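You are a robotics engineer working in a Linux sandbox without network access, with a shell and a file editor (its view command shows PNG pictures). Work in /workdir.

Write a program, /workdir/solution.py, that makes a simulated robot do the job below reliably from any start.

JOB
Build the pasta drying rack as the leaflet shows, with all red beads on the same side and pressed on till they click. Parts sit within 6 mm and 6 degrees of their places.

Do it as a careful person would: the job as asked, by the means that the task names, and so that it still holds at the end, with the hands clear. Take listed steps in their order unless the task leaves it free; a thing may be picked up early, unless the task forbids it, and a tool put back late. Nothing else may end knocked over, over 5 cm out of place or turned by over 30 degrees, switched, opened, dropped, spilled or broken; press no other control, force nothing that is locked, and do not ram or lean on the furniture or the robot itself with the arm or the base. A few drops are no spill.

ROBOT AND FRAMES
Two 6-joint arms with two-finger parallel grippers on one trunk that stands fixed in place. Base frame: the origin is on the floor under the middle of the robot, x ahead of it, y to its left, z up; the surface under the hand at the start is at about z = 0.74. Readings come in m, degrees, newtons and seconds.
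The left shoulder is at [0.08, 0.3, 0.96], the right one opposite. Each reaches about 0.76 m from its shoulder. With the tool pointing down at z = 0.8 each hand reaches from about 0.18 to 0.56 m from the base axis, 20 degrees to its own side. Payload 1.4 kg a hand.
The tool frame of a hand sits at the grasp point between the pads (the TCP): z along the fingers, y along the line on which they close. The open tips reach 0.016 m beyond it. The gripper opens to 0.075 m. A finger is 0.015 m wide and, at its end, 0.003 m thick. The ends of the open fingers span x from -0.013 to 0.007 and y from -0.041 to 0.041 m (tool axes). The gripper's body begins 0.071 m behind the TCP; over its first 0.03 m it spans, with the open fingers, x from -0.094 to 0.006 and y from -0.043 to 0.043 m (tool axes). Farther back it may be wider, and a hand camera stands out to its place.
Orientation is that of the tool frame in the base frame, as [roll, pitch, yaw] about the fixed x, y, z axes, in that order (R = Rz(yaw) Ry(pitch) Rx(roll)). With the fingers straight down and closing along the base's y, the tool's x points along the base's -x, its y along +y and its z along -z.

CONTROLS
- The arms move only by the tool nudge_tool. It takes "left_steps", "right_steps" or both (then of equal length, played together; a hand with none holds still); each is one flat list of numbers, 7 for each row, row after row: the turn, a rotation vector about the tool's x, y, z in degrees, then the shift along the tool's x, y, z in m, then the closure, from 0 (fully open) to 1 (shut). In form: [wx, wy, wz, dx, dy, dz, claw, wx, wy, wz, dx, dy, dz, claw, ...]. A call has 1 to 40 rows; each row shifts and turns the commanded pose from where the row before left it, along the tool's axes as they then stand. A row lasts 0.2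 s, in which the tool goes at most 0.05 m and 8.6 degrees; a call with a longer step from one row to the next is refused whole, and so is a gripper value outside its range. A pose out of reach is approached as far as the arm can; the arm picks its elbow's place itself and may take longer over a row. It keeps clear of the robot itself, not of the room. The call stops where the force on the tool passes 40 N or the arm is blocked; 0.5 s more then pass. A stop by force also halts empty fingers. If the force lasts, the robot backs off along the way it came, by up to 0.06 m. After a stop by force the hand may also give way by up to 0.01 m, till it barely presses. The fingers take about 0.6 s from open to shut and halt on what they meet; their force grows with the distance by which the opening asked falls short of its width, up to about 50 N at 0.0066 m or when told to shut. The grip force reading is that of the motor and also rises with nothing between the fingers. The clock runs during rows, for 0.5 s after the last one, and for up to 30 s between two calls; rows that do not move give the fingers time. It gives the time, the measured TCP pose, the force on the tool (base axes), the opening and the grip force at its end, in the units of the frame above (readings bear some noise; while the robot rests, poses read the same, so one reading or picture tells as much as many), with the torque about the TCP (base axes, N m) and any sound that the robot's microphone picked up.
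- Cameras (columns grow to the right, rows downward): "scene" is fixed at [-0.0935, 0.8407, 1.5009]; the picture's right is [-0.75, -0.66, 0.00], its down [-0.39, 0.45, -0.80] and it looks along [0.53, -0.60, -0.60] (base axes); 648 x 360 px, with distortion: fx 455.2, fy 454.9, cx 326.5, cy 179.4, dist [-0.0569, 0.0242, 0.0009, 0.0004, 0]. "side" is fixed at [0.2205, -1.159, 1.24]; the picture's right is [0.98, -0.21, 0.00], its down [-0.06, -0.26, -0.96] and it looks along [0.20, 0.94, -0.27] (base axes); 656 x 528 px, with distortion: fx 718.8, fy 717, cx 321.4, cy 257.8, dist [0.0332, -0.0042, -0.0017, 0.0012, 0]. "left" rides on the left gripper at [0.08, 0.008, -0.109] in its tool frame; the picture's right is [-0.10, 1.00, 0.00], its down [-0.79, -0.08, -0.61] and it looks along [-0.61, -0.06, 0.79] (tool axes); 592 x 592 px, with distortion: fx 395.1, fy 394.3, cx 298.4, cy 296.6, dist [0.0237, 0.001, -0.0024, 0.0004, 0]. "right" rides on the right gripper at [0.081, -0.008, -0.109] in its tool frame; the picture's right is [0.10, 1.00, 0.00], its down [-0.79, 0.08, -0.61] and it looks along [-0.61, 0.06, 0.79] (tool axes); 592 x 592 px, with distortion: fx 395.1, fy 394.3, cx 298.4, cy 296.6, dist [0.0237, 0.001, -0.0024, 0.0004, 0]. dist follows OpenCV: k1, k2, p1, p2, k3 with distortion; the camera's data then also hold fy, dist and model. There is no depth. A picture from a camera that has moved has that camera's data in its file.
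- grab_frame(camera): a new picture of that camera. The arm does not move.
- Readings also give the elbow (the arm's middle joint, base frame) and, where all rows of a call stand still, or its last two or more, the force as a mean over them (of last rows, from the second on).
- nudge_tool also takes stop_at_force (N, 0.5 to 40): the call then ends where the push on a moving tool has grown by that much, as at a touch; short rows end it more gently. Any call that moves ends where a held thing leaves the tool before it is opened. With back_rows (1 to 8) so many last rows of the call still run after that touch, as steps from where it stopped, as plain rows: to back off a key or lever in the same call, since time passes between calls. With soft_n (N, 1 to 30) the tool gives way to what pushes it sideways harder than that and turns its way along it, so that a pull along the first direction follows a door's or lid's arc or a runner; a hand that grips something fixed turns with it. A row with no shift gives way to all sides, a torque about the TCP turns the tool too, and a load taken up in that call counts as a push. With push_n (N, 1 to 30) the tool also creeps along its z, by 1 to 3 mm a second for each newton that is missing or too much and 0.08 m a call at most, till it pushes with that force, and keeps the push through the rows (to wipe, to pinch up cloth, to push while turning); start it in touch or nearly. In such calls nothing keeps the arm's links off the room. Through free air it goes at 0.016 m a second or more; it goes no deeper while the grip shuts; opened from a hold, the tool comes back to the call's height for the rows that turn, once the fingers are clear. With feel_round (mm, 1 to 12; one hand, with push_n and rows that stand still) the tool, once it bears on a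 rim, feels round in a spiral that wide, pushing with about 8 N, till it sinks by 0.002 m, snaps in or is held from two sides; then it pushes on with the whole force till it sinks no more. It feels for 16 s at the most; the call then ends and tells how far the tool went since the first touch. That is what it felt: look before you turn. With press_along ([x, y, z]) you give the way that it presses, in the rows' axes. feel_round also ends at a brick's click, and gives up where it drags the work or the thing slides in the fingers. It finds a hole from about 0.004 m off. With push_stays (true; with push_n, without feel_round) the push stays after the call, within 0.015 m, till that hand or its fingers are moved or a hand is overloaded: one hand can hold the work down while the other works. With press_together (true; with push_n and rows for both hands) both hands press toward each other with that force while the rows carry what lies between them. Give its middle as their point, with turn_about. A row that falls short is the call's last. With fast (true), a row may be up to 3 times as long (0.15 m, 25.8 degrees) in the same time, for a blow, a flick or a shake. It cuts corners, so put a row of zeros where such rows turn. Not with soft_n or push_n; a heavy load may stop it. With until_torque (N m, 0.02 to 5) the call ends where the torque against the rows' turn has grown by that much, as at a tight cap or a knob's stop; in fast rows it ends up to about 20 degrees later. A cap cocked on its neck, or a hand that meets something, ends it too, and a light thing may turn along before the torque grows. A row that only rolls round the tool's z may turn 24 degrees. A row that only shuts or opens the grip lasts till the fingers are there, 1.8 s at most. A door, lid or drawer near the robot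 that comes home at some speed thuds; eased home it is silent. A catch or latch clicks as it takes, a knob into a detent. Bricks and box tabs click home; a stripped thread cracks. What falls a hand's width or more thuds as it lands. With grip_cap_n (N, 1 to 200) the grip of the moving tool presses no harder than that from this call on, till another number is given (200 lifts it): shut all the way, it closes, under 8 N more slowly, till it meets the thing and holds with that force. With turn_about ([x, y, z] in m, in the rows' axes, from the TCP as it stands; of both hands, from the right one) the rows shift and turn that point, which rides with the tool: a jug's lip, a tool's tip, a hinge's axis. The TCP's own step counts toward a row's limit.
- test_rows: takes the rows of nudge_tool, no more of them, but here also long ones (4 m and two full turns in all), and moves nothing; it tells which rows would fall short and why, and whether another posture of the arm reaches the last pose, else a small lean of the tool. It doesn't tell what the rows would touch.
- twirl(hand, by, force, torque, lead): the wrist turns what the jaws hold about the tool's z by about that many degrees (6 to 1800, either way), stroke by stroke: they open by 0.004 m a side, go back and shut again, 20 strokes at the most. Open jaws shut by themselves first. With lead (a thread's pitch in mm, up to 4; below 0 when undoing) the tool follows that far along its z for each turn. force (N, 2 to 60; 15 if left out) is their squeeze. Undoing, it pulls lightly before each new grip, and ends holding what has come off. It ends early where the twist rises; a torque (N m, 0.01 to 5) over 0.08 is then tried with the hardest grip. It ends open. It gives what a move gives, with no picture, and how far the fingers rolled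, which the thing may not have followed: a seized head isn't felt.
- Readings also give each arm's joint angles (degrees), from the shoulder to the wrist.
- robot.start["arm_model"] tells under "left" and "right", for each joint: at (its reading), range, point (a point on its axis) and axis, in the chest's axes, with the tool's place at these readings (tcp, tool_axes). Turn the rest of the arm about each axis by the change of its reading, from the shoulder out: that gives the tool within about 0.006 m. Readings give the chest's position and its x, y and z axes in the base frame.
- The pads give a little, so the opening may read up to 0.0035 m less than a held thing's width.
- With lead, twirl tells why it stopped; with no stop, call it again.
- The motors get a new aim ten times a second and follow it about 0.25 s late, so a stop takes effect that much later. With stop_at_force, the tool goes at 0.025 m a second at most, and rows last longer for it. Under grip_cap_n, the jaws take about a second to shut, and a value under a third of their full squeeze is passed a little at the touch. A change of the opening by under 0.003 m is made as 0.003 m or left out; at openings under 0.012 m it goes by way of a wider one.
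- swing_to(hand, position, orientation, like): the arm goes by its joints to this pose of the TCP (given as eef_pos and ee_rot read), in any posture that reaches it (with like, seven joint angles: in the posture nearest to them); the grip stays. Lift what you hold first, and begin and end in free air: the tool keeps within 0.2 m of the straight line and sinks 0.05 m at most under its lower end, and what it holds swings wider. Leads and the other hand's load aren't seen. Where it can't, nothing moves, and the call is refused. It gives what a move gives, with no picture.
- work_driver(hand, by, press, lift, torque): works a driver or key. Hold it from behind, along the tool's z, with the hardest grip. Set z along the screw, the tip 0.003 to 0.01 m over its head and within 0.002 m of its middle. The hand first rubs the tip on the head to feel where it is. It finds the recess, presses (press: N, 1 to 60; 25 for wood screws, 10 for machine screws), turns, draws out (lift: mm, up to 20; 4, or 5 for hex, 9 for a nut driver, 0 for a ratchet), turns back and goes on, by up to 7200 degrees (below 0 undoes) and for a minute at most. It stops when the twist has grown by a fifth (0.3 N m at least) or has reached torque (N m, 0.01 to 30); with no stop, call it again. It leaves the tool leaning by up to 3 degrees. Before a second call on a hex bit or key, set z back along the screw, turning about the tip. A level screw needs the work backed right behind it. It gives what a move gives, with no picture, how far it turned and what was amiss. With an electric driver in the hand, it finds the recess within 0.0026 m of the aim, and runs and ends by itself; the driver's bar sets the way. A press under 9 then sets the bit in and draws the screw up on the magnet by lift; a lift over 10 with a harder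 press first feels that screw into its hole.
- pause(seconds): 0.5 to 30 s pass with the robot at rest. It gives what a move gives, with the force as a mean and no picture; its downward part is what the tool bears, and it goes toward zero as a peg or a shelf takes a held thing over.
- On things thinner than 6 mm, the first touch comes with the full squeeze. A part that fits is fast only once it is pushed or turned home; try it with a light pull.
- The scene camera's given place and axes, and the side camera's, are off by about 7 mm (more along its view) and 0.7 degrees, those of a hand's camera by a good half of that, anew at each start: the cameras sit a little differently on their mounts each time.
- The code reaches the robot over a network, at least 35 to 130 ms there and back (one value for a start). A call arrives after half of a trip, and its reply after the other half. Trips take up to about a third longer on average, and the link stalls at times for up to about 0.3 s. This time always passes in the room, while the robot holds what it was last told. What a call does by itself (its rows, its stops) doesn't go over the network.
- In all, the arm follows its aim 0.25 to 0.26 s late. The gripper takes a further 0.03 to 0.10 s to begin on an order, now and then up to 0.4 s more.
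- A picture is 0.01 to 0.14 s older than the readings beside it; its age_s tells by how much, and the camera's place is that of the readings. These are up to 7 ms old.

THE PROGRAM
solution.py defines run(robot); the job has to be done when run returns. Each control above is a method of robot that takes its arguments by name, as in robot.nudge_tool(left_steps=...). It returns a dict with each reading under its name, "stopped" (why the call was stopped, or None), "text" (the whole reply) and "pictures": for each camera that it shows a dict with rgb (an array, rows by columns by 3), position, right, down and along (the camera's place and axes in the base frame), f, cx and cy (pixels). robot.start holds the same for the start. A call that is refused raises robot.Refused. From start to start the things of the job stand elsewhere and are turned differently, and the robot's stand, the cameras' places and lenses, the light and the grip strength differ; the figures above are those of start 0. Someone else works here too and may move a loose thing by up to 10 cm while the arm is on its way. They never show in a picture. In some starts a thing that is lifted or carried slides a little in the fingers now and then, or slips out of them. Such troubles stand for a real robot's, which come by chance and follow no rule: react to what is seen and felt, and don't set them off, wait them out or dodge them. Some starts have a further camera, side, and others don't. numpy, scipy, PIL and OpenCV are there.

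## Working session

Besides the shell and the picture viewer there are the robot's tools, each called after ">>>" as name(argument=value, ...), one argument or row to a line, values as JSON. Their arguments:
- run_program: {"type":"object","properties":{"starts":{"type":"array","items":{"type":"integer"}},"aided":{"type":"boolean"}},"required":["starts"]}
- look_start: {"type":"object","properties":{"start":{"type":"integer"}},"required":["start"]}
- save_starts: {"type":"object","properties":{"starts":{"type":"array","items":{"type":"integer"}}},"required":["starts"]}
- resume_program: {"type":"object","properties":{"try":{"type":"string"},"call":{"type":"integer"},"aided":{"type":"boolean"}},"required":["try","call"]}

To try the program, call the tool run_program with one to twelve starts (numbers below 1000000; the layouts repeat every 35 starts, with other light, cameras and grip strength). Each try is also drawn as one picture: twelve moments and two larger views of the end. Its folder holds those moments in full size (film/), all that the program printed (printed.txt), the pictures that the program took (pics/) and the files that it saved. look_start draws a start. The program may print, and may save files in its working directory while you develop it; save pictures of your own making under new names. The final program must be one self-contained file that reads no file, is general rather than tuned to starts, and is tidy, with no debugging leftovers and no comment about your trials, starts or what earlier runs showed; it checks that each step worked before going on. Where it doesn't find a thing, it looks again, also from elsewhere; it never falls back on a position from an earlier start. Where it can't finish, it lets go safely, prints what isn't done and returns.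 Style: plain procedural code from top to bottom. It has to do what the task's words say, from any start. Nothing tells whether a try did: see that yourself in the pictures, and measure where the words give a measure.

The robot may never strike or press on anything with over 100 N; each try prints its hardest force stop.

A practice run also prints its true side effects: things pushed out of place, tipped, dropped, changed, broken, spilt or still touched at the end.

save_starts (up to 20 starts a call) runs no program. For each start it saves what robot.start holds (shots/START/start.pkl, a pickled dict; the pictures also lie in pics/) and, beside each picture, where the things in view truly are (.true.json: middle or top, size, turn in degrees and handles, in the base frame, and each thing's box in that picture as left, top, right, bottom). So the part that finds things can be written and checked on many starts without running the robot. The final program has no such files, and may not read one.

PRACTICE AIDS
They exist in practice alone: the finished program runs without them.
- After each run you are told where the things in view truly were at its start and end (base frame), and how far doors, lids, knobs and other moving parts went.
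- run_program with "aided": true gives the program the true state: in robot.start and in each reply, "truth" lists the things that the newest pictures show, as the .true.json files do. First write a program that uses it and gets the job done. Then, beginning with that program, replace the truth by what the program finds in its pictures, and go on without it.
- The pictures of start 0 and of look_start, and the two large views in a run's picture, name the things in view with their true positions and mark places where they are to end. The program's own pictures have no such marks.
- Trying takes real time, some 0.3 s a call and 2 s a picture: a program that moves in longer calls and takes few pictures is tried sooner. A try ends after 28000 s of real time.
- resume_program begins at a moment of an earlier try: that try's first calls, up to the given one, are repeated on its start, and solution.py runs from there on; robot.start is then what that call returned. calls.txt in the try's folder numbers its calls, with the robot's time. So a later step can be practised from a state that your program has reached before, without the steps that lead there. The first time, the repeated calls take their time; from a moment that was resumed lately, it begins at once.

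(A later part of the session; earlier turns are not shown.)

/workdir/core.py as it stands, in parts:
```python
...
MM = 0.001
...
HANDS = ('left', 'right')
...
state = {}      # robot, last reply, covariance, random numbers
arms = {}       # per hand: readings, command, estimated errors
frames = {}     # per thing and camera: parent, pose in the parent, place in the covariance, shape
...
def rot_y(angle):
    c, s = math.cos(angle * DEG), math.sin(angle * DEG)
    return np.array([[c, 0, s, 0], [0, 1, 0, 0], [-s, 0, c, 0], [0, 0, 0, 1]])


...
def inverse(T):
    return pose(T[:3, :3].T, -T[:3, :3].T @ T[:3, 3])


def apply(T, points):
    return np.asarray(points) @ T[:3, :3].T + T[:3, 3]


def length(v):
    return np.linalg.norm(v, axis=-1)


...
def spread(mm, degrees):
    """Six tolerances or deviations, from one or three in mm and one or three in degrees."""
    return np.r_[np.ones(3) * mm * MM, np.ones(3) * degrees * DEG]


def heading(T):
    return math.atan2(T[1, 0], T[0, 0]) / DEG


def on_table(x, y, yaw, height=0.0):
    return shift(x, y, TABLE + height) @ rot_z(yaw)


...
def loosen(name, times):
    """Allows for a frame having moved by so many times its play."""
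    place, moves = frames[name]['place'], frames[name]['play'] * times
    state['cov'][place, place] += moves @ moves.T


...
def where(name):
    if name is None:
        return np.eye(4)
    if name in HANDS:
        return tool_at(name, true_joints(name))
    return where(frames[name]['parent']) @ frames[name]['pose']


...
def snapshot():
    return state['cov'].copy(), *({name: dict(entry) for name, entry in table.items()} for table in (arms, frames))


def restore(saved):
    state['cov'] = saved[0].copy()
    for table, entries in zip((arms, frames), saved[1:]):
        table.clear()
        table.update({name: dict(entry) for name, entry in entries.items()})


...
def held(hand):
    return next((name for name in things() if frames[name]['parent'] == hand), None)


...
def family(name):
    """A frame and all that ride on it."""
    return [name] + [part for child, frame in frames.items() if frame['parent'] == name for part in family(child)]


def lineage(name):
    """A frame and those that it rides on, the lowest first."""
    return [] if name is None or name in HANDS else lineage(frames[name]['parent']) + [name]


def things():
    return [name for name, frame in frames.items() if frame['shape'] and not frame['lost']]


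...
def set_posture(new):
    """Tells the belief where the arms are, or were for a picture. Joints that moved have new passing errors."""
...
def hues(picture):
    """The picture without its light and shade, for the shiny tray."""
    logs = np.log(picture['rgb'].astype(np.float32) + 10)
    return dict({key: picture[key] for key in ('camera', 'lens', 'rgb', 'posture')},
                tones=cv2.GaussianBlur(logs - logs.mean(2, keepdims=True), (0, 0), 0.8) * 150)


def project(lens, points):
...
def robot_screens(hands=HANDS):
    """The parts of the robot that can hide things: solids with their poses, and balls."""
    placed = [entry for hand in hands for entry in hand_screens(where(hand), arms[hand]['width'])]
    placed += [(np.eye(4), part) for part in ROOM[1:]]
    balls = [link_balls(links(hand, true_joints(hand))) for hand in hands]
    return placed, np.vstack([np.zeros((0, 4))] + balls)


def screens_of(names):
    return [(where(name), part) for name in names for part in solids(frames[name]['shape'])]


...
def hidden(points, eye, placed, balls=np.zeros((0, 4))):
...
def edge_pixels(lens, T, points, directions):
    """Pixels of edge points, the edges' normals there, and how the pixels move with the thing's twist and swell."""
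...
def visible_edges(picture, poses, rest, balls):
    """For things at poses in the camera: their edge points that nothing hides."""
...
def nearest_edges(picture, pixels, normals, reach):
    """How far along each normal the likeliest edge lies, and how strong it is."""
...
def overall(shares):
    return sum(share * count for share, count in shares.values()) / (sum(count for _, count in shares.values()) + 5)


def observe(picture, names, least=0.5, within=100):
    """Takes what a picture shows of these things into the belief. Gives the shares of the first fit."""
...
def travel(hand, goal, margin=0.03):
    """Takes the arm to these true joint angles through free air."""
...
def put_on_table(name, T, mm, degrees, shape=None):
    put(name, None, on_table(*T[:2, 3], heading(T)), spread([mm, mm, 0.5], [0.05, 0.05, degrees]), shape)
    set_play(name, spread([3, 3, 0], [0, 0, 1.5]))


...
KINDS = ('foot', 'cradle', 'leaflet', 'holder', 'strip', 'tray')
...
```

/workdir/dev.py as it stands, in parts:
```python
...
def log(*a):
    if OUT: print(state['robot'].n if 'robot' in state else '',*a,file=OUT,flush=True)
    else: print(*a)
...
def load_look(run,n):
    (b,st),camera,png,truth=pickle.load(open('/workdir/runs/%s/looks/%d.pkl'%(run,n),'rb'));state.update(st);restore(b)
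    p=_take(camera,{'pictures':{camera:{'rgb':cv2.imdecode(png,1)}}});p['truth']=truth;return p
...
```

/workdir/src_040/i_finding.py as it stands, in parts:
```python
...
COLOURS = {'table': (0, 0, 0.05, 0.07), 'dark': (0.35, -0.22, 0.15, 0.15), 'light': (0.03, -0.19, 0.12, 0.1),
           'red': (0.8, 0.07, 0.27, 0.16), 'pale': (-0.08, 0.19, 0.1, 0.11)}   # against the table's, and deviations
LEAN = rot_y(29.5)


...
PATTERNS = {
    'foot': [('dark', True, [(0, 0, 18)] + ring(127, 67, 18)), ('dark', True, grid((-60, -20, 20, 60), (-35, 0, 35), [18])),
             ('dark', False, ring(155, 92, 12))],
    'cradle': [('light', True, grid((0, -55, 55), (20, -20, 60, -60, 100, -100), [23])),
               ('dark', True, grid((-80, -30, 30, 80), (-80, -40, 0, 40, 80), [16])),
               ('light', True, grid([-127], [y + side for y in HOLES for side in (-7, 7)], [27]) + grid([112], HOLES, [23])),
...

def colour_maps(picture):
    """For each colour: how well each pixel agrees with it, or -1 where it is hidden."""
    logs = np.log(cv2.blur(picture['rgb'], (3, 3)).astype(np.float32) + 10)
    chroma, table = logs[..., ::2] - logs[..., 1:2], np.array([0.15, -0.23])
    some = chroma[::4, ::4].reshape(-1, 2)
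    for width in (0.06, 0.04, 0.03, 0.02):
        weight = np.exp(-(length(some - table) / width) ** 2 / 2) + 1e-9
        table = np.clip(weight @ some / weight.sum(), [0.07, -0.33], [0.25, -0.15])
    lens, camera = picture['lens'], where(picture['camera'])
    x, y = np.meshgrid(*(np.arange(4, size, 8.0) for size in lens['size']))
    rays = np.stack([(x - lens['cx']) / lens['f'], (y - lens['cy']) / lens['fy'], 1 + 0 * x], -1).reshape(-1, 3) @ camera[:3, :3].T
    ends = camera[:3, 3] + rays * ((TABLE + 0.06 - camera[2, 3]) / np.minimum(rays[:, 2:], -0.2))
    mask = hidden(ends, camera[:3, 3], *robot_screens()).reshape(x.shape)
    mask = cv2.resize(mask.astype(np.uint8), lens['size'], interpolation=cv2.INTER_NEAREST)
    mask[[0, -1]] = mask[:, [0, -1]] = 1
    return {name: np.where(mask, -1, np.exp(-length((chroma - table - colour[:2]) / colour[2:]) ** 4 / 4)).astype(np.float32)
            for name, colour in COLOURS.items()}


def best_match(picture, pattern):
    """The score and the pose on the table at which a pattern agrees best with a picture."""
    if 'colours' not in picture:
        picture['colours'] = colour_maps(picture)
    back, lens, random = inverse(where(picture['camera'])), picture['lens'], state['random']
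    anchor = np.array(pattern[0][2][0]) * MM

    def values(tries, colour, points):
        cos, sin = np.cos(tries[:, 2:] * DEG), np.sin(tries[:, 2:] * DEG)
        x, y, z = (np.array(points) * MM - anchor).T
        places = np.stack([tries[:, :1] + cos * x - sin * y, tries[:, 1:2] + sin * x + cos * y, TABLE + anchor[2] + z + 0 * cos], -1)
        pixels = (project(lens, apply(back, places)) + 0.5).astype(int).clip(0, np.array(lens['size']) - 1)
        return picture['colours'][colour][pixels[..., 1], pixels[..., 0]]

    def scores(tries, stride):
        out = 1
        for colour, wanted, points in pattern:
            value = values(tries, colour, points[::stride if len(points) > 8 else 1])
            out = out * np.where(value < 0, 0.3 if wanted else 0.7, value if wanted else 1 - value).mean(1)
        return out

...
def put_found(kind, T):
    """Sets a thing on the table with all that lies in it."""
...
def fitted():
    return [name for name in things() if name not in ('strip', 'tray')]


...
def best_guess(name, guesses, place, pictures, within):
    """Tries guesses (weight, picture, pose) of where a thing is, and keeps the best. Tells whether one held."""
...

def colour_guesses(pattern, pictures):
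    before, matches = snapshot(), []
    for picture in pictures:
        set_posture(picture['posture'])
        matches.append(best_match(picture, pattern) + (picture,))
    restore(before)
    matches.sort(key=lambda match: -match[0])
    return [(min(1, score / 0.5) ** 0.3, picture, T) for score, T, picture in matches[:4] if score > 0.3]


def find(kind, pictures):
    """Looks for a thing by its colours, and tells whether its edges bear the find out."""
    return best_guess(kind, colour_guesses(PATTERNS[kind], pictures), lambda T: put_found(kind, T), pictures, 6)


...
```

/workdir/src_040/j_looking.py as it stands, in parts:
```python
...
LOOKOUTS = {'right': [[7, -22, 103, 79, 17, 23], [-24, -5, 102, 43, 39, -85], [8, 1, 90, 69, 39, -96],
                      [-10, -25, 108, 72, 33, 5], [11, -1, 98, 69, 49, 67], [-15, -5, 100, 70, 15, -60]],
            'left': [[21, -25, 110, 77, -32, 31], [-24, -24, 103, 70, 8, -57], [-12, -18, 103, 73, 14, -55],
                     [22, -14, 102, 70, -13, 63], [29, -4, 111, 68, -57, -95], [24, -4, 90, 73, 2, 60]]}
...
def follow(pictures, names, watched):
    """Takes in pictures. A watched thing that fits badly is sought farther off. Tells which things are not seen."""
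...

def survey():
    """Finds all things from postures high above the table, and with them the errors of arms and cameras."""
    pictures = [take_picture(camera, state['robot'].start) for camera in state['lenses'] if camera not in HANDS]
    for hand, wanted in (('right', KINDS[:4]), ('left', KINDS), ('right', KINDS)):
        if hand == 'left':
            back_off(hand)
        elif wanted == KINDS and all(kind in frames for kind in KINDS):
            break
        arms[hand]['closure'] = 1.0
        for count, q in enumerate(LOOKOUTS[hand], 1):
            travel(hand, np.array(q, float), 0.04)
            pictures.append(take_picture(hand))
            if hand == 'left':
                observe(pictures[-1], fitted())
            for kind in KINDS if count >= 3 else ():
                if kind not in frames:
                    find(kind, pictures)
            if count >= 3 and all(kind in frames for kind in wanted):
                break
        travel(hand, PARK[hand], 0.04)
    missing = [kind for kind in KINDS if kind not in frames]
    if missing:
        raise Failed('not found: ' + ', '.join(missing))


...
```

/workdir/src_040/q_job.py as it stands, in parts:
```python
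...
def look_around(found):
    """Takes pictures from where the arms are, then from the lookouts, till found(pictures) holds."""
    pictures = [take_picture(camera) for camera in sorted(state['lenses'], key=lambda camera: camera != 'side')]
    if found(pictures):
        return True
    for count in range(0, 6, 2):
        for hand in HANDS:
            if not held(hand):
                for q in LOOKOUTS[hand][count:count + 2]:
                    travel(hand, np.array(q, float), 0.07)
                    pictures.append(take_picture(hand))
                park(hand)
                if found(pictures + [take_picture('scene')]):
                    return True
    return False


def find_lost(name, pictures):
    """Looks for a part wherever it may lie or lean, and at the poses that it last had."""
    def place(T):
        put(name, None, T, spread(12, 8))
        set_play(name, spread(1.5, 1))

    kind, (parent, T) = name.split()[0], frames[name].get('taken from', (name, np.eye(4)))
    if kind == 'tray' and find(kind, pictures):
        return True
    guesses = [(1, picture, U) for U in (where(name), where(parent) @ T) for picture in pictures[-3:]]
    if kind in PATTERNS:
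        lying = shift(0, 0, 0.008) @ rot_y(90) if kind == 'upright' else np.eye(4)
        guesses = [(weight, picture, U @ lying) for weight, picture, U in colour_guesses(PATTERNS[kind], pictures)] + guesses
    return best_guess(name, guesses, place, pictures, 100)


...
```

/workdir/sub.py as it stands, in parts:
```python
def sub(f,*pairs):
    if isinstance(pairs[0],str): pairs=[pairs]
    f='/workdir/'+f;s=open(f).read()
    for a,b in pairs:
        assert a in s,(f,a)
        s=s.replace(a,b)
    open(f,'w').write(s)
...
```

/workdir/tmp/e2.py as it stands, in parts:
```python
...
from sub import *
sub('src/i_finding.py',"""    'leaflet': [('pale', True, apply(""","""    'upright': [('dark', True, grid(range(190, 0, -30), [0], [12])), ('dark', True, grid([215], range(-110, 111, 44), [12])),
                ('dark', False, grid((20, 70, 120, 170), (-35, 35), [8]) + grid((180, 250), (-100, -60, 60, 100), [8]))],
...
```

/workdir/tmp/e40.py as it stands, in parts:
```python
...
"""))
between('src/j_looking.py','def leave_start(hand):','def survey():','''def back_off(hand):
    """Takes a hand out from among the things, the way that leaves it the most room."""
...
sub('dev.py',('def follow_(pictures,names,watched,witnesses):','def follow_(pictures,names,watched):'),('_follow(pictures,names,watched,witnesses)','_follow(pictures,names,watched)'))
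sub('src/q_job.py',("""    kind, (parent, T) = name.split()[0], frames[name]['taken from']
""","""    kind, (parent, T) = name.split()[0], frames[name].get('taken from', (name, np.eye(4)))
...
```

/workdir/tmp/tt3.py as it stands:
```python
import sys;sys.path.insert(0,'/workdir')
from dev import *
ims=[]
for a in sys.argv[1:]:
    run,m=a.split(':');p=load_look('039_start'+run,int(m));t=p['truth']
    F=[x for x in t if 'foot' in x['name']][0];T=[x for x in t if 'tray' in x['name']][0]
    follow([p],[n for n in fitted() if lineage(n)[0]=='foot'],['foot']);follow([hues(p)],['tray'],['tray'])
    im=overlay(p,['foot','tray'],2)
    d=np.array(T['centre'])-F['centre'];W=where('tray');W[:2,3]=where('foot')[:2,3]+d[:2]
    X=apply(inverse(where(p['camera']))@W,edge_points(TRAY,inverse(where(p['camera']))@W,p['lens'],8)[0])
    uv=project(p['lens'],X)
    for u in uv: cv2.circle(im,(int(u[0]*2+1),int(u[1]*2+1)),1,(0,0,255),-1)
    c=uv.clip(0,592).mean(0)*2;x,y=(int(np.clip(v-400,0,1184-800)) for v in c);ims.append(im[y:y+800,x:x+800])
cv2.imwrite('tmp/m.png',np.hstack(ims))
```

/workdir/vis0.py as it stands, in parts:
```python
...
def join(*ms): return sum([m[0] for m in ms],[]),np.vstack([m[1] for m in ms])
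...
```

View /workdir/tmp/m.png

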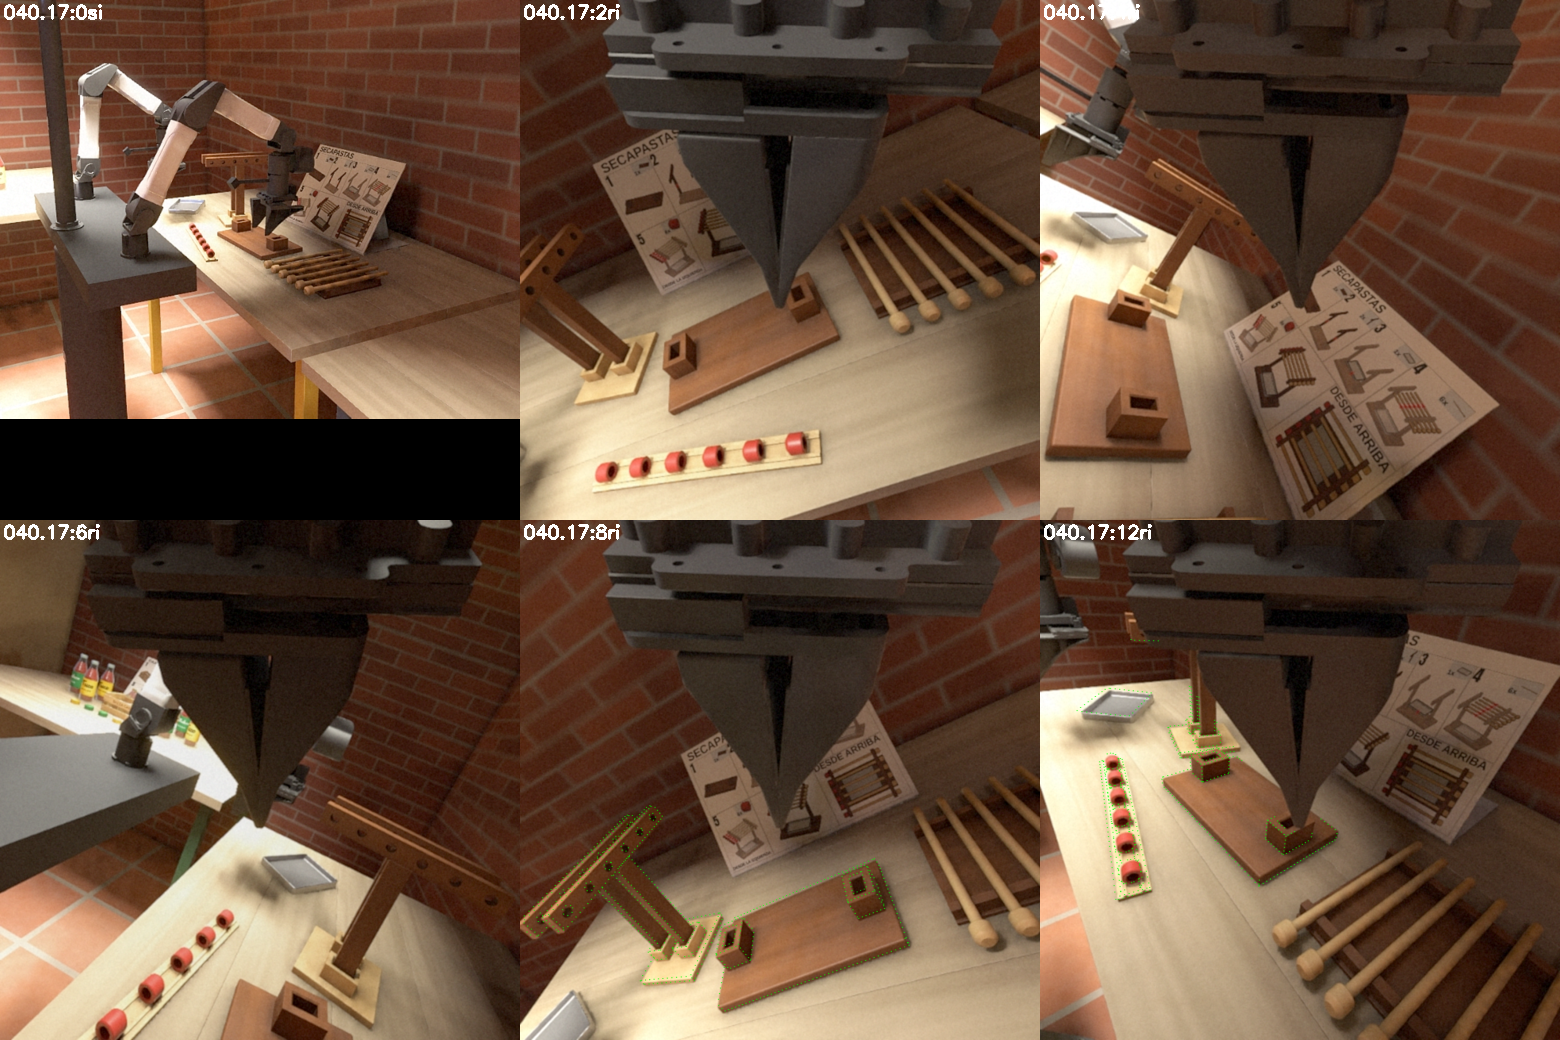

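>>> save_starts(
  starts=[100,101,102,103,104,105,106,107,108,109,110,111,112,113,114,115,116,117,118,119],
)

```text
shots/100: start.pkl, pics/000_scene.true.json, pics/000_right.true.json, pics/000_left.true.json, pics/000_side.true.json
shots/101: start.pkl, pics/000_scene.true.json, pics/000_right.true.json, pics/000_left.true.json, pics/000_side.true.json
shots/102: start.pkl, pics/000_scene.true.json, pics/000_right.true.json, pics/000_left.true.json, pics/000_side.true.json
shots/103: start.pkl, pics/000_scene.true.json, pics/000_right.true.json, pics/000_left.true.json, pics/000_side.true.json
start 104: the simulator could not run this start; take another
shots/105: start.pkl, pics/000_scene.true.json, pics/000_right.true.json, pics/000_left.true.json, pics/000_side.true.json
shots/106: start.pkl, pics/000_scene.true.json, pics/000_right.true.json, pics/000_left.true.json, pics/000_side.true.json
shots/107: start.pkl, pics/000_scene.true.json, pics/000_right.true.json, pics/000_left.true.json, pics/000_side.true.json
shots/108: start.pkl, pics/000_scene.true.json, pics/000_right.true.json, pics/000_left.true.json, pics/000_side.true.json
shots/109: start.pkl, pics/000_scene.true.json, pics/000_right.true.json, pics/000_left.true.json, pics/000_side.true.json
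shots/110: start.pkl, pics/000_scene.true.json, pics/000_right.true.json, pics/000_left.true.json, pics/000_side.true.json
shots/111: start.pkl, pics/000_scene.true.json, pics/000_right.true.json, pics/000_left.true.json, pics/000_side.true.json
shots/112: start.pkl, pics/000_scene.true.json, pics/000_right.true.json, pics/000_left.true.json, pics/000_side.true.json
shots/113: start.pkl, pics/000_scene.true.json, pics/000_right.true.json, pics/000_left.true.json, pics/000_side.true.json
shots/114: start.pkl, pics/000_scene.true.json, pics/000_right.true.json, pics/000_left.true.json, pics/000_side.true.json
shots/115: start.pkl, pics/000_scene.true.json, pics/000_right.true.json, pics/000_left.true.json, pics/000_side.true.json
shots/116: start.pkl, pics/000_scene.true.json, pics/000_right.true.json, pics/000_left.true.json, pics/000_side.true.json
shots/117: start.pkl, pics/000_scene.true.json, pics/000_right.true.json, pics/000_left.true.json, pics/000_side.true.json
shots/118: start.pkl, pics/000_scene.true.json, pics/000_right.true.json, pics/000_left.true.json, pics/000_side.true.json
shots/119: start.pkl, pics/000_scene.true.json, pics/000_right.true.json, pics/000_left.true.json, pics/000_side.true.json
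```

>>> save_starts(
  starts=[120,121,122,123,124,125,126,127,128,129,130,131,132,133,134,135,136,137,138,139],
)

```text
shots/120: start.pkl, pics/000_scene.true.json, pics/000_right.true.json, pics/000_left.true.json, pics/000_side.true.json
shots/121: start.pkl, pics/000_scene.true.json, pics/000_right.true.json, pics/000_left.true.json, pics/000_side.true.json
shots/122: start.pkl, pics/000_scene.true.json, pics/000_right.true.json, pics/000_left.true.json, pics/000_side.true.json
shots/123: start.pkl, pics/000_scene.true.json, pics/000_right.true.json, pics/000_left.true.json, pics/000_side.true.json
shots/124: start.pkl, pics/000_scene.true.json, pics/000_right.true.json, pics/000_left.true.json, pics/000_side.true.json
shots/125: start.pkl, pics/000_scene.true.json, pics/000_right.true.json, pics/000_left.true.json, pics/000_side.true.json
shots/126: start.pkl, pics/000_scene.true.json, pics/000_right.true.json, pics/000_left.true.json, pics/000_side.true.json
shots/127: start.pkl, pics/000_scene.true.json, pics/000_right.true.json, pics/000_left.true.json, pics/000_side.true.json
shots/128: start.pkl, pics/000_scene.true.json, pics/000_right.true.json, pics/000_left.true.json, pics/000_side.true.json
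shots/129: start.pkl, pics/000_scene.true.json, pics/000_right.true.json, pics/000_left.true.json, pics/000_side.true.json
shots/130: start.pkl, pics/000_scene.true.json, pics/000_right.true.json, pics/000_left.true.json, pics/000_side.true.json
shots/131: start.pkl, pics/000_scene.true.json, pics/000_right.true.json, pics/000_left.true.json, pics/000_side.true.json
shots/132: start.pkl, pics/000_scene.true.json, pics/000_right.true.json, pics/000_left.true.json, pics/000_side.true.json
shots/133: start.pkl, pics/000_scene.true.json, pics/000_right.true.json, pics/000_left.true.json, pics/000_side.true.json
shots/134: start.pkl, pics/000_scene.true.json, pics/000_right.true.json, pics/000_left.true.json, pics/000_side.true.json
shots/135: start.pkl, pics/000_scene.true.json, pics/000_right.true.json, pics/000_left.true.json, pics/000_side.true.json
shots/136: start.pkl, pics/000_scene.true.json, pics/000_right.true.json, pics/000_left.true.json, pics/000_side.true.json
shots/137: start.pkl, pics/000_scene.true.json, pics/000_right.true.json, pics/000_left.true.json, pics/000_side.true.json
shots/138: start.pkl, pics/000_scene.true.json, pics/000_right.true.json, pics/000_left.true.json, pics/000_side.true.json
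start 139: the simulator could not run this start; take another
```

```bash
cd /workdir && python - <<'E'
import cv2,glob,numpy as np,os
S=[17]+[s for s in range(100,139) if os.path.exists(f'shots/{s}/pics/000_side.png')]+[0,1]
ims=[]
for s in S[:40]:
    im=cv2.resize(cv2.imread(f'shots/{s}/pics/000_side.png')[80:440],(200,110),interpolation=cv2.INTER_AREA);cv2.putText(im,str(s),(2,14),0,.5,(255,255,255),1);ims.append(im)
while len(ims)%8: ims.append(ims[0]*0)
cv2.imwrite('tmp/m.png',np.vstack([np.hstack(ims[i:i+8]) for i in range(0,len(ims),8)]))
import sys;sys.path.insert(0,'/workdir')
from dev import *
for n,pts in ((12,{'table lit':(150,420),'table shade':(330,215),'table sh2':(480,350),'rod':(355,470),'rod2':(470,440),'cradle':(400,430),'leaflet':(450,240),'foot':(200,300),'foot2':(280,340)}),):
    p=load_look('040_start17',n);im=p['rgb'][::-1,::-1];L=np.log(cv2.blur(np.ascontiguousarray(im),(5,5)).astype(float)+10)
    for k,(x,y) in pts.items(): v=L[int(y*592/520),int(x*592/520)];print(k,(np.exp(v)-10).round(),(v[::2]-v[1]).round(2))
E
```

```text
table lit [192. 163. 125.] [ 0.15 -0.25]
table shade [66. 45. 29.] [ 0.32 -0.34]
table sh2 [47. 28. 19.] [ 0.41 -0.27]
rod [46. 24. 13.] [ 0.5  -0.39]
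rod2 [66. 36. 14.] [ 0.5  -0.65]
cradle [37. 15.  6.] [ 0.63 -0.45]
leaflet [85. 60. 43.] [ 0.31 -0.28]
foot [119.  74.  47.] [ 0.43 -0.39]
foot2 [102.  81.  59.] [ 0.21 -0.28]
```

View /workdir/tmp/m.png

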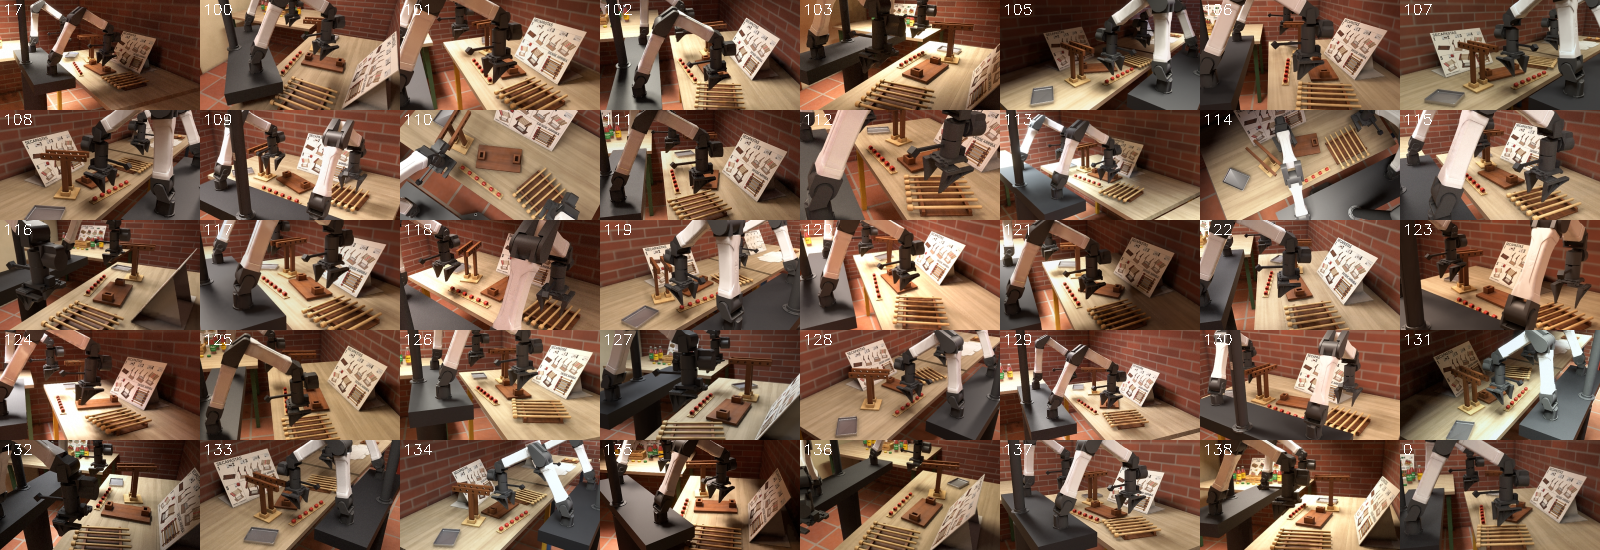

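```bash
cd /workdir && python - <<'E'
from sub import *
sub('src/i_finding.py',("""LEAN = rot_y(29.5)
""","""TINTS = ((0, 0), (0.12, -0.08), (0.24, -0.16), (-0.08, 0.1))    # shade is redder than the rest, and glare is paler
LEAN = rot_y(29.5)
"""),('''def colour_maps(picture):
    """For each colour: how well each pixel agrees with it, or -1 where it is hidden."""
''','''def chroma_map(picture):
    """Each pixel's colour against the table's, far off all colours where the robot hides it."""
'''),("""    return {name: np.where(mask, -1, np.exp(-length((chroma - table - colour[:2]) / colour[2:]) ** 4 / 4)).astype(np.float32)
            for name, colour in COLOURS.items()}
""","""    return np.where(mask[..., None], np.nan, chroma - table).astype(np.float32)
"""),("def best_match(picture, pattern):","def best_match(picture, pattern, tint):"),
("""    if 'colours' not in picture:
        picture['colours'] = colour_maps(picture)
""","""    if 'chroma' not in picture:
        picture['chroma'] = chroma_map(picture)
    maps = {name: np.exp(-length((picture['chroma'] - tint - COLOURS[name][:2]) / COLOURS[name][2:]) ** 4 / 4)
            for name in {group[0] for group in pattern}}
"""),("picture['colours'][colour][pixels","maps[colour][pixels"),("np.where(value < 0, 0.3","np.where(np.isnan(value), 0.3"),
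("def colour_guesses(pattern, pictures):","def colour_guesses(pattern, pictures, tint):"),("best_match(picture, pattern) +","best_match(picture, pattern, tint) +"),
("""    return best_guess(kind, colour_guesses(PATTERNS[kind], pictures), lambda T: put_found(kind, T), pictures, 6)
""","""    return any(best_guess(kind, colour_guesses(PATTERNS[kind], pictures, tint), lambda T: put_found(kind, T), pictures, 6)
               for tint in TINTS)
"""),("far off all colours where the robot hides it","or not a number where the robot hides it"))
sub('src/q_job.py',"""        guesses = [(weight, picture, U @ lying) for weight, picture, U in colour_guesses(PATTERNS[kind], pictures)] + guesses
""","""        guesses = [(weight, picture, U @ lying) for tint in TINTS[:3]
                   for weight, picture, U in colour_guesses(PATTERNS[kind], pictures, tint)] + guesses
""")
E
./build.sh; cat > t16.py <<'E'
"""offline survey on logged pictures: t16.py RUN ..."""
from dev import *
import glob
for run in sys.argv[1:]:
    end=[int(l.split()[0]) for l in open(f'runs/{run}/out.txt') if 'CK' in l][0]
    ns=sorted(n for n in (int(f.split('/')[-1][:-4]) for f in glob.glob(f'runs/{run}/looks/*.pkl')) if n<=end)
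    P=[load_look(run,n) for n in ns];load_look(run,0);t=time.time()
    L=[];core.log=lambda *a:L.append(a);out=[]
    for i in range(4,len(P)+1):
        set_posture(P[i-1]['posture'])
        if P[i-1]['camera'][0]=='l': observe(P[i-1],fitted())
        for kind in KINDS:
            if kind not in frames:
                L.clear()
                if find(kind,P[:i]): out.append('%s@%d t%d %.2f'%(kind,i,len(L)-1,L[-1][2])+str(L[-1][3][:2]))
    print(run,len(P),' '.join(out),[k for k in KINDS if k not in frames],'%.0fs'%(time.time()-t),flush=True)
E
python t16.py 040_start17 040_start16
```

```text
040_start17 20 foot@4 t0 0.73[ 0.52 -0.08] leaflet@4 t1 0.93[ 0.73 -0.1 ] holder@4 t0 0.71[0.57 0.18] strip@4 t0 0.91[0.35 0.01] tray@5 t0 0.59[0.47 0.41] ['cradle'] 108s
040_start16 7 foot@4 t0 0.77[ 0.6  -0.06] cradle@4 t0 0.87[ 0.56 -0.37] leaflet@4 t0 0.96[ 0.81 -0.06] holder@4 t0 0.85[0.53 0.22] strip@4 t0 0.93[ 0.39 -0.05] tray@5 t0 0.68[0.51 0.44] [] 6s
```

```bash
cd /workdir && cat > tmp/c17.py <<'E'
import sys;sys.path.insert(0,'/workdir')
from dev import *
run='040_start17';ns=[0,2,8,10,12]
P=[load_look(run,n) for n in ns];load_look(run,12)
for n,p in zip(ns,P):
    set_posture(p['posture'])
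    print(n,[(round(s,2),T[:2,3].round(2).tolist(),round(heading(T))) for t in TINTS[:3] for s,T in [best_match(p,PATTERNS['cradle'],t)]])
b=snapshot()
for n,p in zip(ns,P):
    restore(b);set_posture(p['posture']);put_found('cradle',on_table(.558,-.388,1));put_on_table('cradle',where('cradle'),6,1.5)
    sh=observe(p,family('cradle'),0.3);print(n,round(overall(sh),2),{k:round(v[0],2) for k,v in sh.items()})
    back=inverse(where(p['camera']))
    for colour,w,pts in PATTERNS['cradle']:
        uv=project(p['lens'],apply(back@where('cradle'),np.array(pts)*MM)).round().astype(int).clip(0,np.array(p['lens']['size'])-1)
        c=p['chroma'][uv[:,1],uv[:,0]];print('    ',colour,w,np.nanmedian(c,0),np.nanstd(c,0),np.median(p['rgb'][uv[:,1],uv[:,0]],0))
E
python tmp/c17.py 2>&1 | sed 's/np.float[0-9]*//g' | cut -c1-200
```

```text
/workdir/tmp/c17.py:15: RuntimeWarning: All-NaN slice encountered
  c=p['chroma'][uv[:,1],uv[:,0]];print('    ',colour,w,np.nanmedian(c,0),np.nanstd(c,0),np.median(p['rgb'][uv[:,1],uv[:,0]],0))
numpy/lib/_nanfunctions_impl.py:2015: RuntimeWarning: Degrees of freedom <= 0 for slice.
  var = nanvar(a, axis=axis, dtype=dtype, out=out, ddof=ddof,
0 [((0.03), [0.64, 0.18], 56), ((0.2), [0.57, -0.38], 0), ((0.12), [0.54, -0.3], 93)]
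2 [((0.08), [0.49, -0.39], 0), ((0.27), [0.57, -0.39], 3), ((0.08), [0.56, -0.43], 0)]
8 [((0.09), [0.56, -0.39], 1), ((0.21), [0.56, -0.39], 2), ((0.07), [0.56, -0.43], -3)]
10 [((0.03), [0.6, 0.08], -49), ((0.02), [0.57, 0.1], 94), ((0.07), [0.73, 0.58], 78)]
12 [((0.06), [0.65, 0.18], 62), ((0.26), [0.56, -0.39], 2), ((0.1), [0.5, -0.4], 2)]
0 0.63 {'cradle': (0.51), 'rod 0': (0.81), 'rod 1': (0.65), 'rod 2': (0.74), 'rod 3': (0.71), 'rod 4': (0.59), 'rod 5': (0.57)}
     light True [ 0.27 -0.25] [0.04 0.06] [88.  50.5 23.5]
     dark True [ 0.26 -0.19] [0.03 0.03] [96.5 60.5 38. ]
     light True [ 0.24 -0.26] [0.08 0.09] [108.   65.5  35. ]
     dark False [ 0.25 -0.08] [0.14 0.14] [63. 36. 19.]
2 0.85 {'cradle': (0.84), 'rod 0': (0.91), 'rod 1': (0.85), 'rod 2': (0.9), 'rod 3': (0.84), 'rod 4': (0.86), 'rod 5': (0.86)}
     light True [ 0.2 -0.2] [0.07 0.09] [89. 59. 34.]
     dark True [ 0.45 -0.16] [0.08 0.05] [35.5 15.   7.5]
     light True [ 0.24 -0.26] [0.09 0.09] [84.5 53.5 25.5]
     dark False [ 0.22 -0.06] [0.1  0.11] [57.  34.5 18.5]
8 0.88 {'cradle': (0.83), 'rod 1': (0.92), 'rod 2': (0.97), 'rod 3': (1.0), 'rod 4': (0.89), 'rod 5': (0.92)}
     light True [ 0.17 -0.21] [0.05 0.04] [105.5  68.   38.5]
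     dark True [ 0.42 -0.15] [0.08 0.06] [48.  22.   9.5]
     light True [ 0.27 -0.31] [0.09 0.13] [73.  45.5 23. ]
     dark False [ 0.08 -0.03] [0.08 0.04] [46.  26.  17.5]
10 0.0 {}
     light True [nan nan] [nan nan] [63.  57.5 52. ]
     dark True [nan nan] [nan nan] [66.  57.  51.5]
     light True [nan nan] [nan nan] [78.5 69.  49. ]
     dark False [nan nan] [nan nan] [82.5 69.  50.5]
12 0.85 {'cradle': (0.73), 'rod 0': (1.0), 'rod 1': (1.0), 'rod 2': (0.96), 'rod 3': (0.92), 'rod 4': (0.89), 'rod 5': (0.86)}
     light True [ 0.25 -0.26] [0.05 0.05] [88.  52.5 28. ]
     dark True [ 0.43 -0.17] [0.08 0.05] [33.5 16.   6.5]
     light True [ 0.27 -0.27] [0.1  0.09] [79.5 43.  20. ]
     dark False [ 0.08 -0.04] [0.09 0.08] [53.5 33.  14.5]
```

```bash
cd /workdir && python - <<'E'
from sub import *
sub('src/i_finding.py',("((0, 0), (0.12, -0.08), (0.24, -0.16), (-0.08, 0.1))    # shade is redder than the rest, and glare is paler","((0, 0), (0.1, -0.06), (0.2, -0.04), (0.22, -0.18), (-0.08, 0.1))      # shade is redder, and glare paler"),
("if score > 0.3]","if score > 0.15]"),("def find(kind, pictures):","def find(kind, pictures, tints=TINTS):"),("               for tint in TINTS)","               for tint in tints)"))
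sub('src/j_looking.py',("""        for count, q in enumerate(LOOKOUTS[hand], 1):
            travel(hand, np.array(q, float), 0.04)
""","""        for count, q in enumerate(lookouts(hand), 1):
            travel(hand, q, 0.04)
"""),("                    find(kind, pictures)\n","                    find(kind, pictures, TINTS if count == 6 and kind in wanted else TINTS[:1])\n"),
("def survey():",'''def lookouts(hand):
    """Postures from which a hand's camera overlooks the table. The wrist is turned a little anew each time."""
    anew, arms[hand]['has looked'] = 'has looked' in arms[hand], True
    return LOOKOUTS[hand] + state['random'].uniform(-1, 1, (6, 6)) * [5, 0, 0, 6, 10, 15] * anew


def survey():'''))
sub('src/q_job.py',("""    for count in range(0, 6, 2):
        for hand in HANDS:
            if not held(hand):
                for q in LOOKOUTS[hand][count:count + 2]:
                    travel(hand, np.array(q, float), 0.07)
""","""    postures = {hand: lookouts(hand) for hand in HANDS}
    for count in range(0, 6, 2):
        for hand in HANDS:
            if not held(hand):
                for q in postures[hand][count:count + 2]:
                    travel(hand, q, 0.07)
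"""))
E
./build.sh; cat > tmp/tt4.py <<'E'
import sys;sys.path.insert(0,'/workdir')
from dev import *
import re,glob
core.log=lambda *a:None
for run in sys.argv[1:]:
  for l in open(f'runs/040_start{run}/out.txt'):
    if re.match(r'\d+ +3 \[',l):
        m=int(l.split()[0]);out=[]
        for mode in ('prior','6dof','plane','plane+foot'):
            p=load_look('040_start'+run,m);t=p['truth']
            F=[x for x in t if 'foot' in x['name']];T=[x for x in t if 'tray' in x['name']]
            if not(F and T): break
            f=frames['tray'];pl=f['place']
            if mode!='6dof':
                state['cov'][pl,pl]-=4*f['play']@f['play'].T*.999
                state['cov'][pl,pl]+=np.diag(spread([3,3,0],0)**2)
                if mode=='plane+foot': loosen('foot',.5)
            if mode!='prior':
                follow([p],[n for n in fitted() if lineage(n)[0]=='foot'],['foot']);sh=observe(hues(p),['tray'])
            d=(np.array(T[0]['centre'])-F[0]['centre'])*1000+[0,0,26];b=(apply(where('tray'),[0,0,.009])-where('foot')[:3,3])*1000
            out.append(str((b-d).round(1)))
        print(run,m,*out,'%.2f/%d'%sh.get('tray',(0,0)),T[0]['tilt'],round(math.degrees(math.acos(where('tray')[2,2]))))
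E
python tmp/tt4.py 21 23 6 43 48 24 16 11 25 63 2>&1 | cut -c1-200
```

```text
21 151 [ 1.3 -1.9 -0.7] [ 1.3 -1.8 -0.7] [-0.6  0.3 -1. ] [-0.8  0.5 -0.9] 0.68/91 8 7
21 184 [ 0.9 -2.3 -1.4] [ 1.1  2.5 -0.8] [ 0.8 -2.1 -1.4] [ 0.5 -1.3 -1.4] 0.00/86 8 7
23 142 [-0.4 -0.3 -1.3] [0.1 1.2 0.3] [-1.7 -0.8 -1.3] [1.9 0.5 0.1] 0.57/44 1 1
23 192 [-0.7 -1.3 -2.1] [-0.6  5.1 -1.5] [-3.4  0.4 -1.8] [-1.4  1.3 -2.4] 0.57/40 1 1
23 229 [-0.6 -1.  -1.7] [-0.1 -0.3  0.6] [ 0.2  1.3 -0.1] [ 0.1  1.  -0.1] 0.58/48 1 1
6 139 [ 1.1 -3.7 -2.3] [ 1.3 -5.7 -3.3] [ 3.4  1.3 -1.1] [ 3.4  1.4 -1. ] 0.57/46 1 1
6 168 [ 1.2 -2.1 -1.9] [ 1.1 -1.2 -1.8] [ 0.6 -0.5 -1.7] [ 0.6 -0.3 -1.7] 0.81/62 1 0
43 141 [ 2.5 -1.9 -1. ] [ 2.3 -0.5 -1.1] [ 2.7 -1.9 -1. ] [ 4.3 -0.8 -1. ] 0.00/99 16 16
48 172 [ 1.4 -1.  -0.5] [ 1.   3.  -1.5] [ 0.5 -0.3 -0.8] [ 0.6 -1.6  0. ] 0.67/64 8 8
24 161 [ 1.3 -2.7 -1.9] [ 1.9  1.7 -3.2] [ 0.2  1.2 -2.3] [-0.7  1.3 -1.9] 0.85/85 8 7
16 162 [ 2.  -3.2 -0.9] [ 2.2 -3.6 -0.5] [ 0.3 -3.4 -1.4] [ 0.4 -3.3 -1.4] 0.58/90 16 16
11 204 [ 1.5 -2.2 -2.3] [ 1.5 -2.2 -2.3] [ 0.8 -0.3 -2.2] [ 0.2  1.  -2.1] 0.54/91 1 1
25 173 [ 1.2 -0.8  0.1] [ 1.1 -0.7  0.1] [ 1.8  0.  -0.6] [ 1.9  0.2 -0.7] 0.75/100 0 1
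63 167 [ 0.  -3.2 -1.8] [-0.1 -3.1 -1.9] [-1.7 -0.4 -1.1] [-1.6 -0.3 -1.1] 0.56/36 1 1
```

```bash
cd /workdir && cat > tmp/tt5.py <<'E'
import sys;sys.path.insert(0,'/workdir')
from dev import *
import re,glob
core.log=lambda *a:None
rows=[]
for run in sorted(glob.glob('runs/039_*'))+sorted(glob.glob('runs/040_*')):
    if not os.path.exists(run+'/out.txt'): continue
    ms=[int(l.split()[0]) for l in open(run+'/out.txt') if re.match(r'\d+ tray \[',l)]
    fs=sorted(int(f.split('/')[-1][:-4]) for f in glob.glob(run+'/looks/*.pkl'))
    for m in sorted({f for k in ms for f in fs if k-5<=f<=k}):
        p=load_look(run[5:],m);t=p['truth']
        F=[x for x in t if 'foot' in x['name']];T=[x for x in t if 'tray' in x['name']]
        if not(F and T) or frames['tray']['parent']!='foot' or p['camera'][0]=='s': continue
        follow([p],[n for n in fitted() if lineage(n)[0]=='foot'],['foot']);h=hues(p);observe(h,['tray'])
        W=where('tray');d=np.array(T[0]['centre'])-F[0]['centre'];W[:2,3]=where('foot')[:2,3]+d[:2];W[2,3]=where('foot')[2,3]+.018
        C=inverse(where(p['camera']));rb,balls=robot_screens()
        E=visible_edges(h,{'tray':C@W},rb+screens_of(n for n in things() if n!='tray'),balls)
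        if not E: continue
        pts,dirs=E['tray'];px,nrm,sl=edge_pixels(p['lens'],C@W,pts,dirs);eye=inverse(C@W)[:3,3]
        for ax,half in ((0,.078),(1,.055)):
            for sg in (-1,1):
                k=(abs(pts[:,ax]*sg-half)<.0005)
                if k.sum()<8: continue
                g=np.einsum('na,na->n',nrm[k],sl[k][:,:,ax])*sg*MM
                reach=float(np.clip(abs(g).mean()*5,4,12))
                o,s=nearest_edges(h,px[k],nrm[k],reach);ok=s>0
                if ok.sum()<6: continue
                v=(o/g)[ok];ang=math.degrees(math.atan2(eye[ax]*sg-half,eye[2]-.018))
                rows.append((ax,ang,np.median(v),np.median(abs(v-np.median(v))),abs(g).mean(),np.median(s),p['camera'][0]=='l',ok.sum()))
R=np.array(rows);np.save('tmp/tt5.npy',R)
for ax in (0,1):
    for lo,hi in ((-90,-40),(-40,-20),(-20,0),(0,15),(15,30),(30,90)):
        k=(R[:,0]==ax)&(R[:,1]>lo)&(R[:,1]<=hi)
        if k.any(): print('short' if ax==0 else 'long',lo,hi,k.sum(),'offset %.1f sd %.1f mad %.1f px/mm %.1f strength %.1f left %.1f'%(np.median(R[k,2]),R[k,2].std(),np.median(R[k,3]),R[k,4].mean(),np.median(R[k,5]),R[k,6].mean()))
E
python tmp/tt5.py 2>&1 | tail -14
```

```text
short -90 -40 44 offset 0.3 sd 1.2 mad 0.3 px/mm 0.7 strength 18.1 left 0.6
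short -40 -20 11 offset -0.2 sd 0.4 mad 0.2 px/mm 1.4 strength 16.5 left 0.7
short -20 0 8 offset 0.2 sd 0.3 mad 0.1 px/mm 2.0 strength 14.4 left 0.9
short 0 15 7 offset -0.3 sd 0.8 mad 0.3 px/mm 2.1 strength 11.9 left 0.1
short 15 30 12 offset 0.1 sd 0.6 mad 0.2 px/mm 1.7 strength 12.6 left 0.2
short 30 90 13 offset 0.6 sd 1.0 mad 0.1 px/mm 1.4 strength 8.3 left 0.5
long -90 -40 47 offset -0.6 sd 1.7 mad 0.1 px/mm 1.1 strength 11.3 left 0.6
long -40 -20 8 offset -0.3 sd 0.5 mad 0.1 px/mm 1.3 strength 18.1 left 0.4
long -20 0 11 offset -0.6 sd 1.0 mad 0.1 px/mm 2.0 strength 14.3 left 0.5
long 0 15 14 offset -0.4 sd 0.9 mad 0.1 px/mm 1.9 strength 10.5 left 0.7
long 15 30 20 offset 0.4 sd 1.1 mad 0.1 px/mm 1.3 strength 7.4 left 0.7
long 30 90 19 offset 1.0 sd 0.9 mad 0.2 px/mm 1.3 strength 7.3 left 0.3
```

```bash
cd /workdir && sed -e "s/rows.append((ax,ang/print(run[9:],m,'SL'[ax],'%.0f off %.1f g %.1f n %d str %.0f'%(ang,np.median(v),abs(g).mean(),ok.sum(),np.median(s)),end=' | ');rows.append((ax,ang/" -e "s/+sorted(glob.glob('runs\/040_\*'))//" -e "s/if k-5<=f<=k}/if k-5<=f<k and k<300}/" -e "s/^        pts,dirs=E/        print();pts,dirs=E/" tmp/tt5.py > tmp/tt6.py; python tmp/tt6.py 2>&1 | sed -E 's/\| start[0-9]+ [0-9]+/|/g' | head -14 | cut -c1-200; python tmp/tt3.py 0:168 54:197
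```

```text
start0 168 S -61 off 3.0 g 0.9 n 30 str 14 | L -4 off -1.6 g 2.7 n 61 str 10 | L -43 off 0.6 g 1.7 n 28 str 16 | 
start1 202 S -57 off 2.8 g 0.9 n 29 str 17 | L -39 off 0.7 g 1.8 n 37 str 19 | L -2 off -1.5 g 2.4 n 58 str 10 | 
start12 176 S -60 off 2.5 g 0.9 n 29 str 18 | L -42 off -0.2 g 1.8 n 34 str 14 | L -4 off -0.6 g 2.6 n 62 str 17 | 
start43 191 S 22 off 0.1 g 1.7 n 31 str 13 | L -56 off -0.8 g 0.9 n 44 str 7 | L 36 off 0.7 g 1.7 n 38 str 8 | 
start43 193 S -57 off 0.3 g 0.9 n 26 str 17 | L -46 off -0.2 g 1.5 n 47 str 12 | L 11 off -0.5 g 2.3 n 60 str 10 | 
start49 158 S -59 off 1.3 g 0.9 n 29 str 19 | L -44 off -0.1 g 1.7 n 41 str 13 | L 3 off -0.5 g 2.5 n 61 str 14 | 
start5 177 S -59 off -0.3 g 0.9 n 30 str 15 | L -44 off -0.7 g 1.8 n 43 str 18 | L 0 off -1.3 g 2.6 n 63 str 11 | 
start54 157 S -48 off -0.0 g 1.2 n 28 str 12 | L 11 off -0.4 g 2.6 n 70 str 8 | L -46 off 2.0 g 1.7 n 39 str 18 | 
start54 197 S -59 off 2.3 g 0.9 n 30 str 12 | L 2 off -1.5 g 2.6 n 62 str 9 | L -45 off 0.6 g 1.7 n 39 str 11 | 
start6 156 S -60 off 1.8 g 0.9 n 31 str 16 | L -41 off -0.2 g 1.9 n 37 str 19 | L -7 off -0.7 g 2.6 n 59 str 11 | 
start63 193 S -57 off -0.6 g 0.7 n 18 str 16 | S 37 off 1.1 g 1.3 n 12 str 10 | L 9 off 0.5 g 1.4 n 24 str 9 | L -35 off -0.3 g 1.3 n 12 str 18 | 
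start63 195 S -59 off -0.6 g 0.9 n 28 str 14 | L -3 off -1.7 g 2.5 n 60 str 9 | L -40 off 0.3 g 1.8 n 37 str 18 | 
start66 172 S -59 off 2.4 g 0.8 n 27 str 19 | L -47 off 0.5 g 1.6 n 49 str 14 | L 10 off -0.5 g 2.4 n 60 str 11 | 
```

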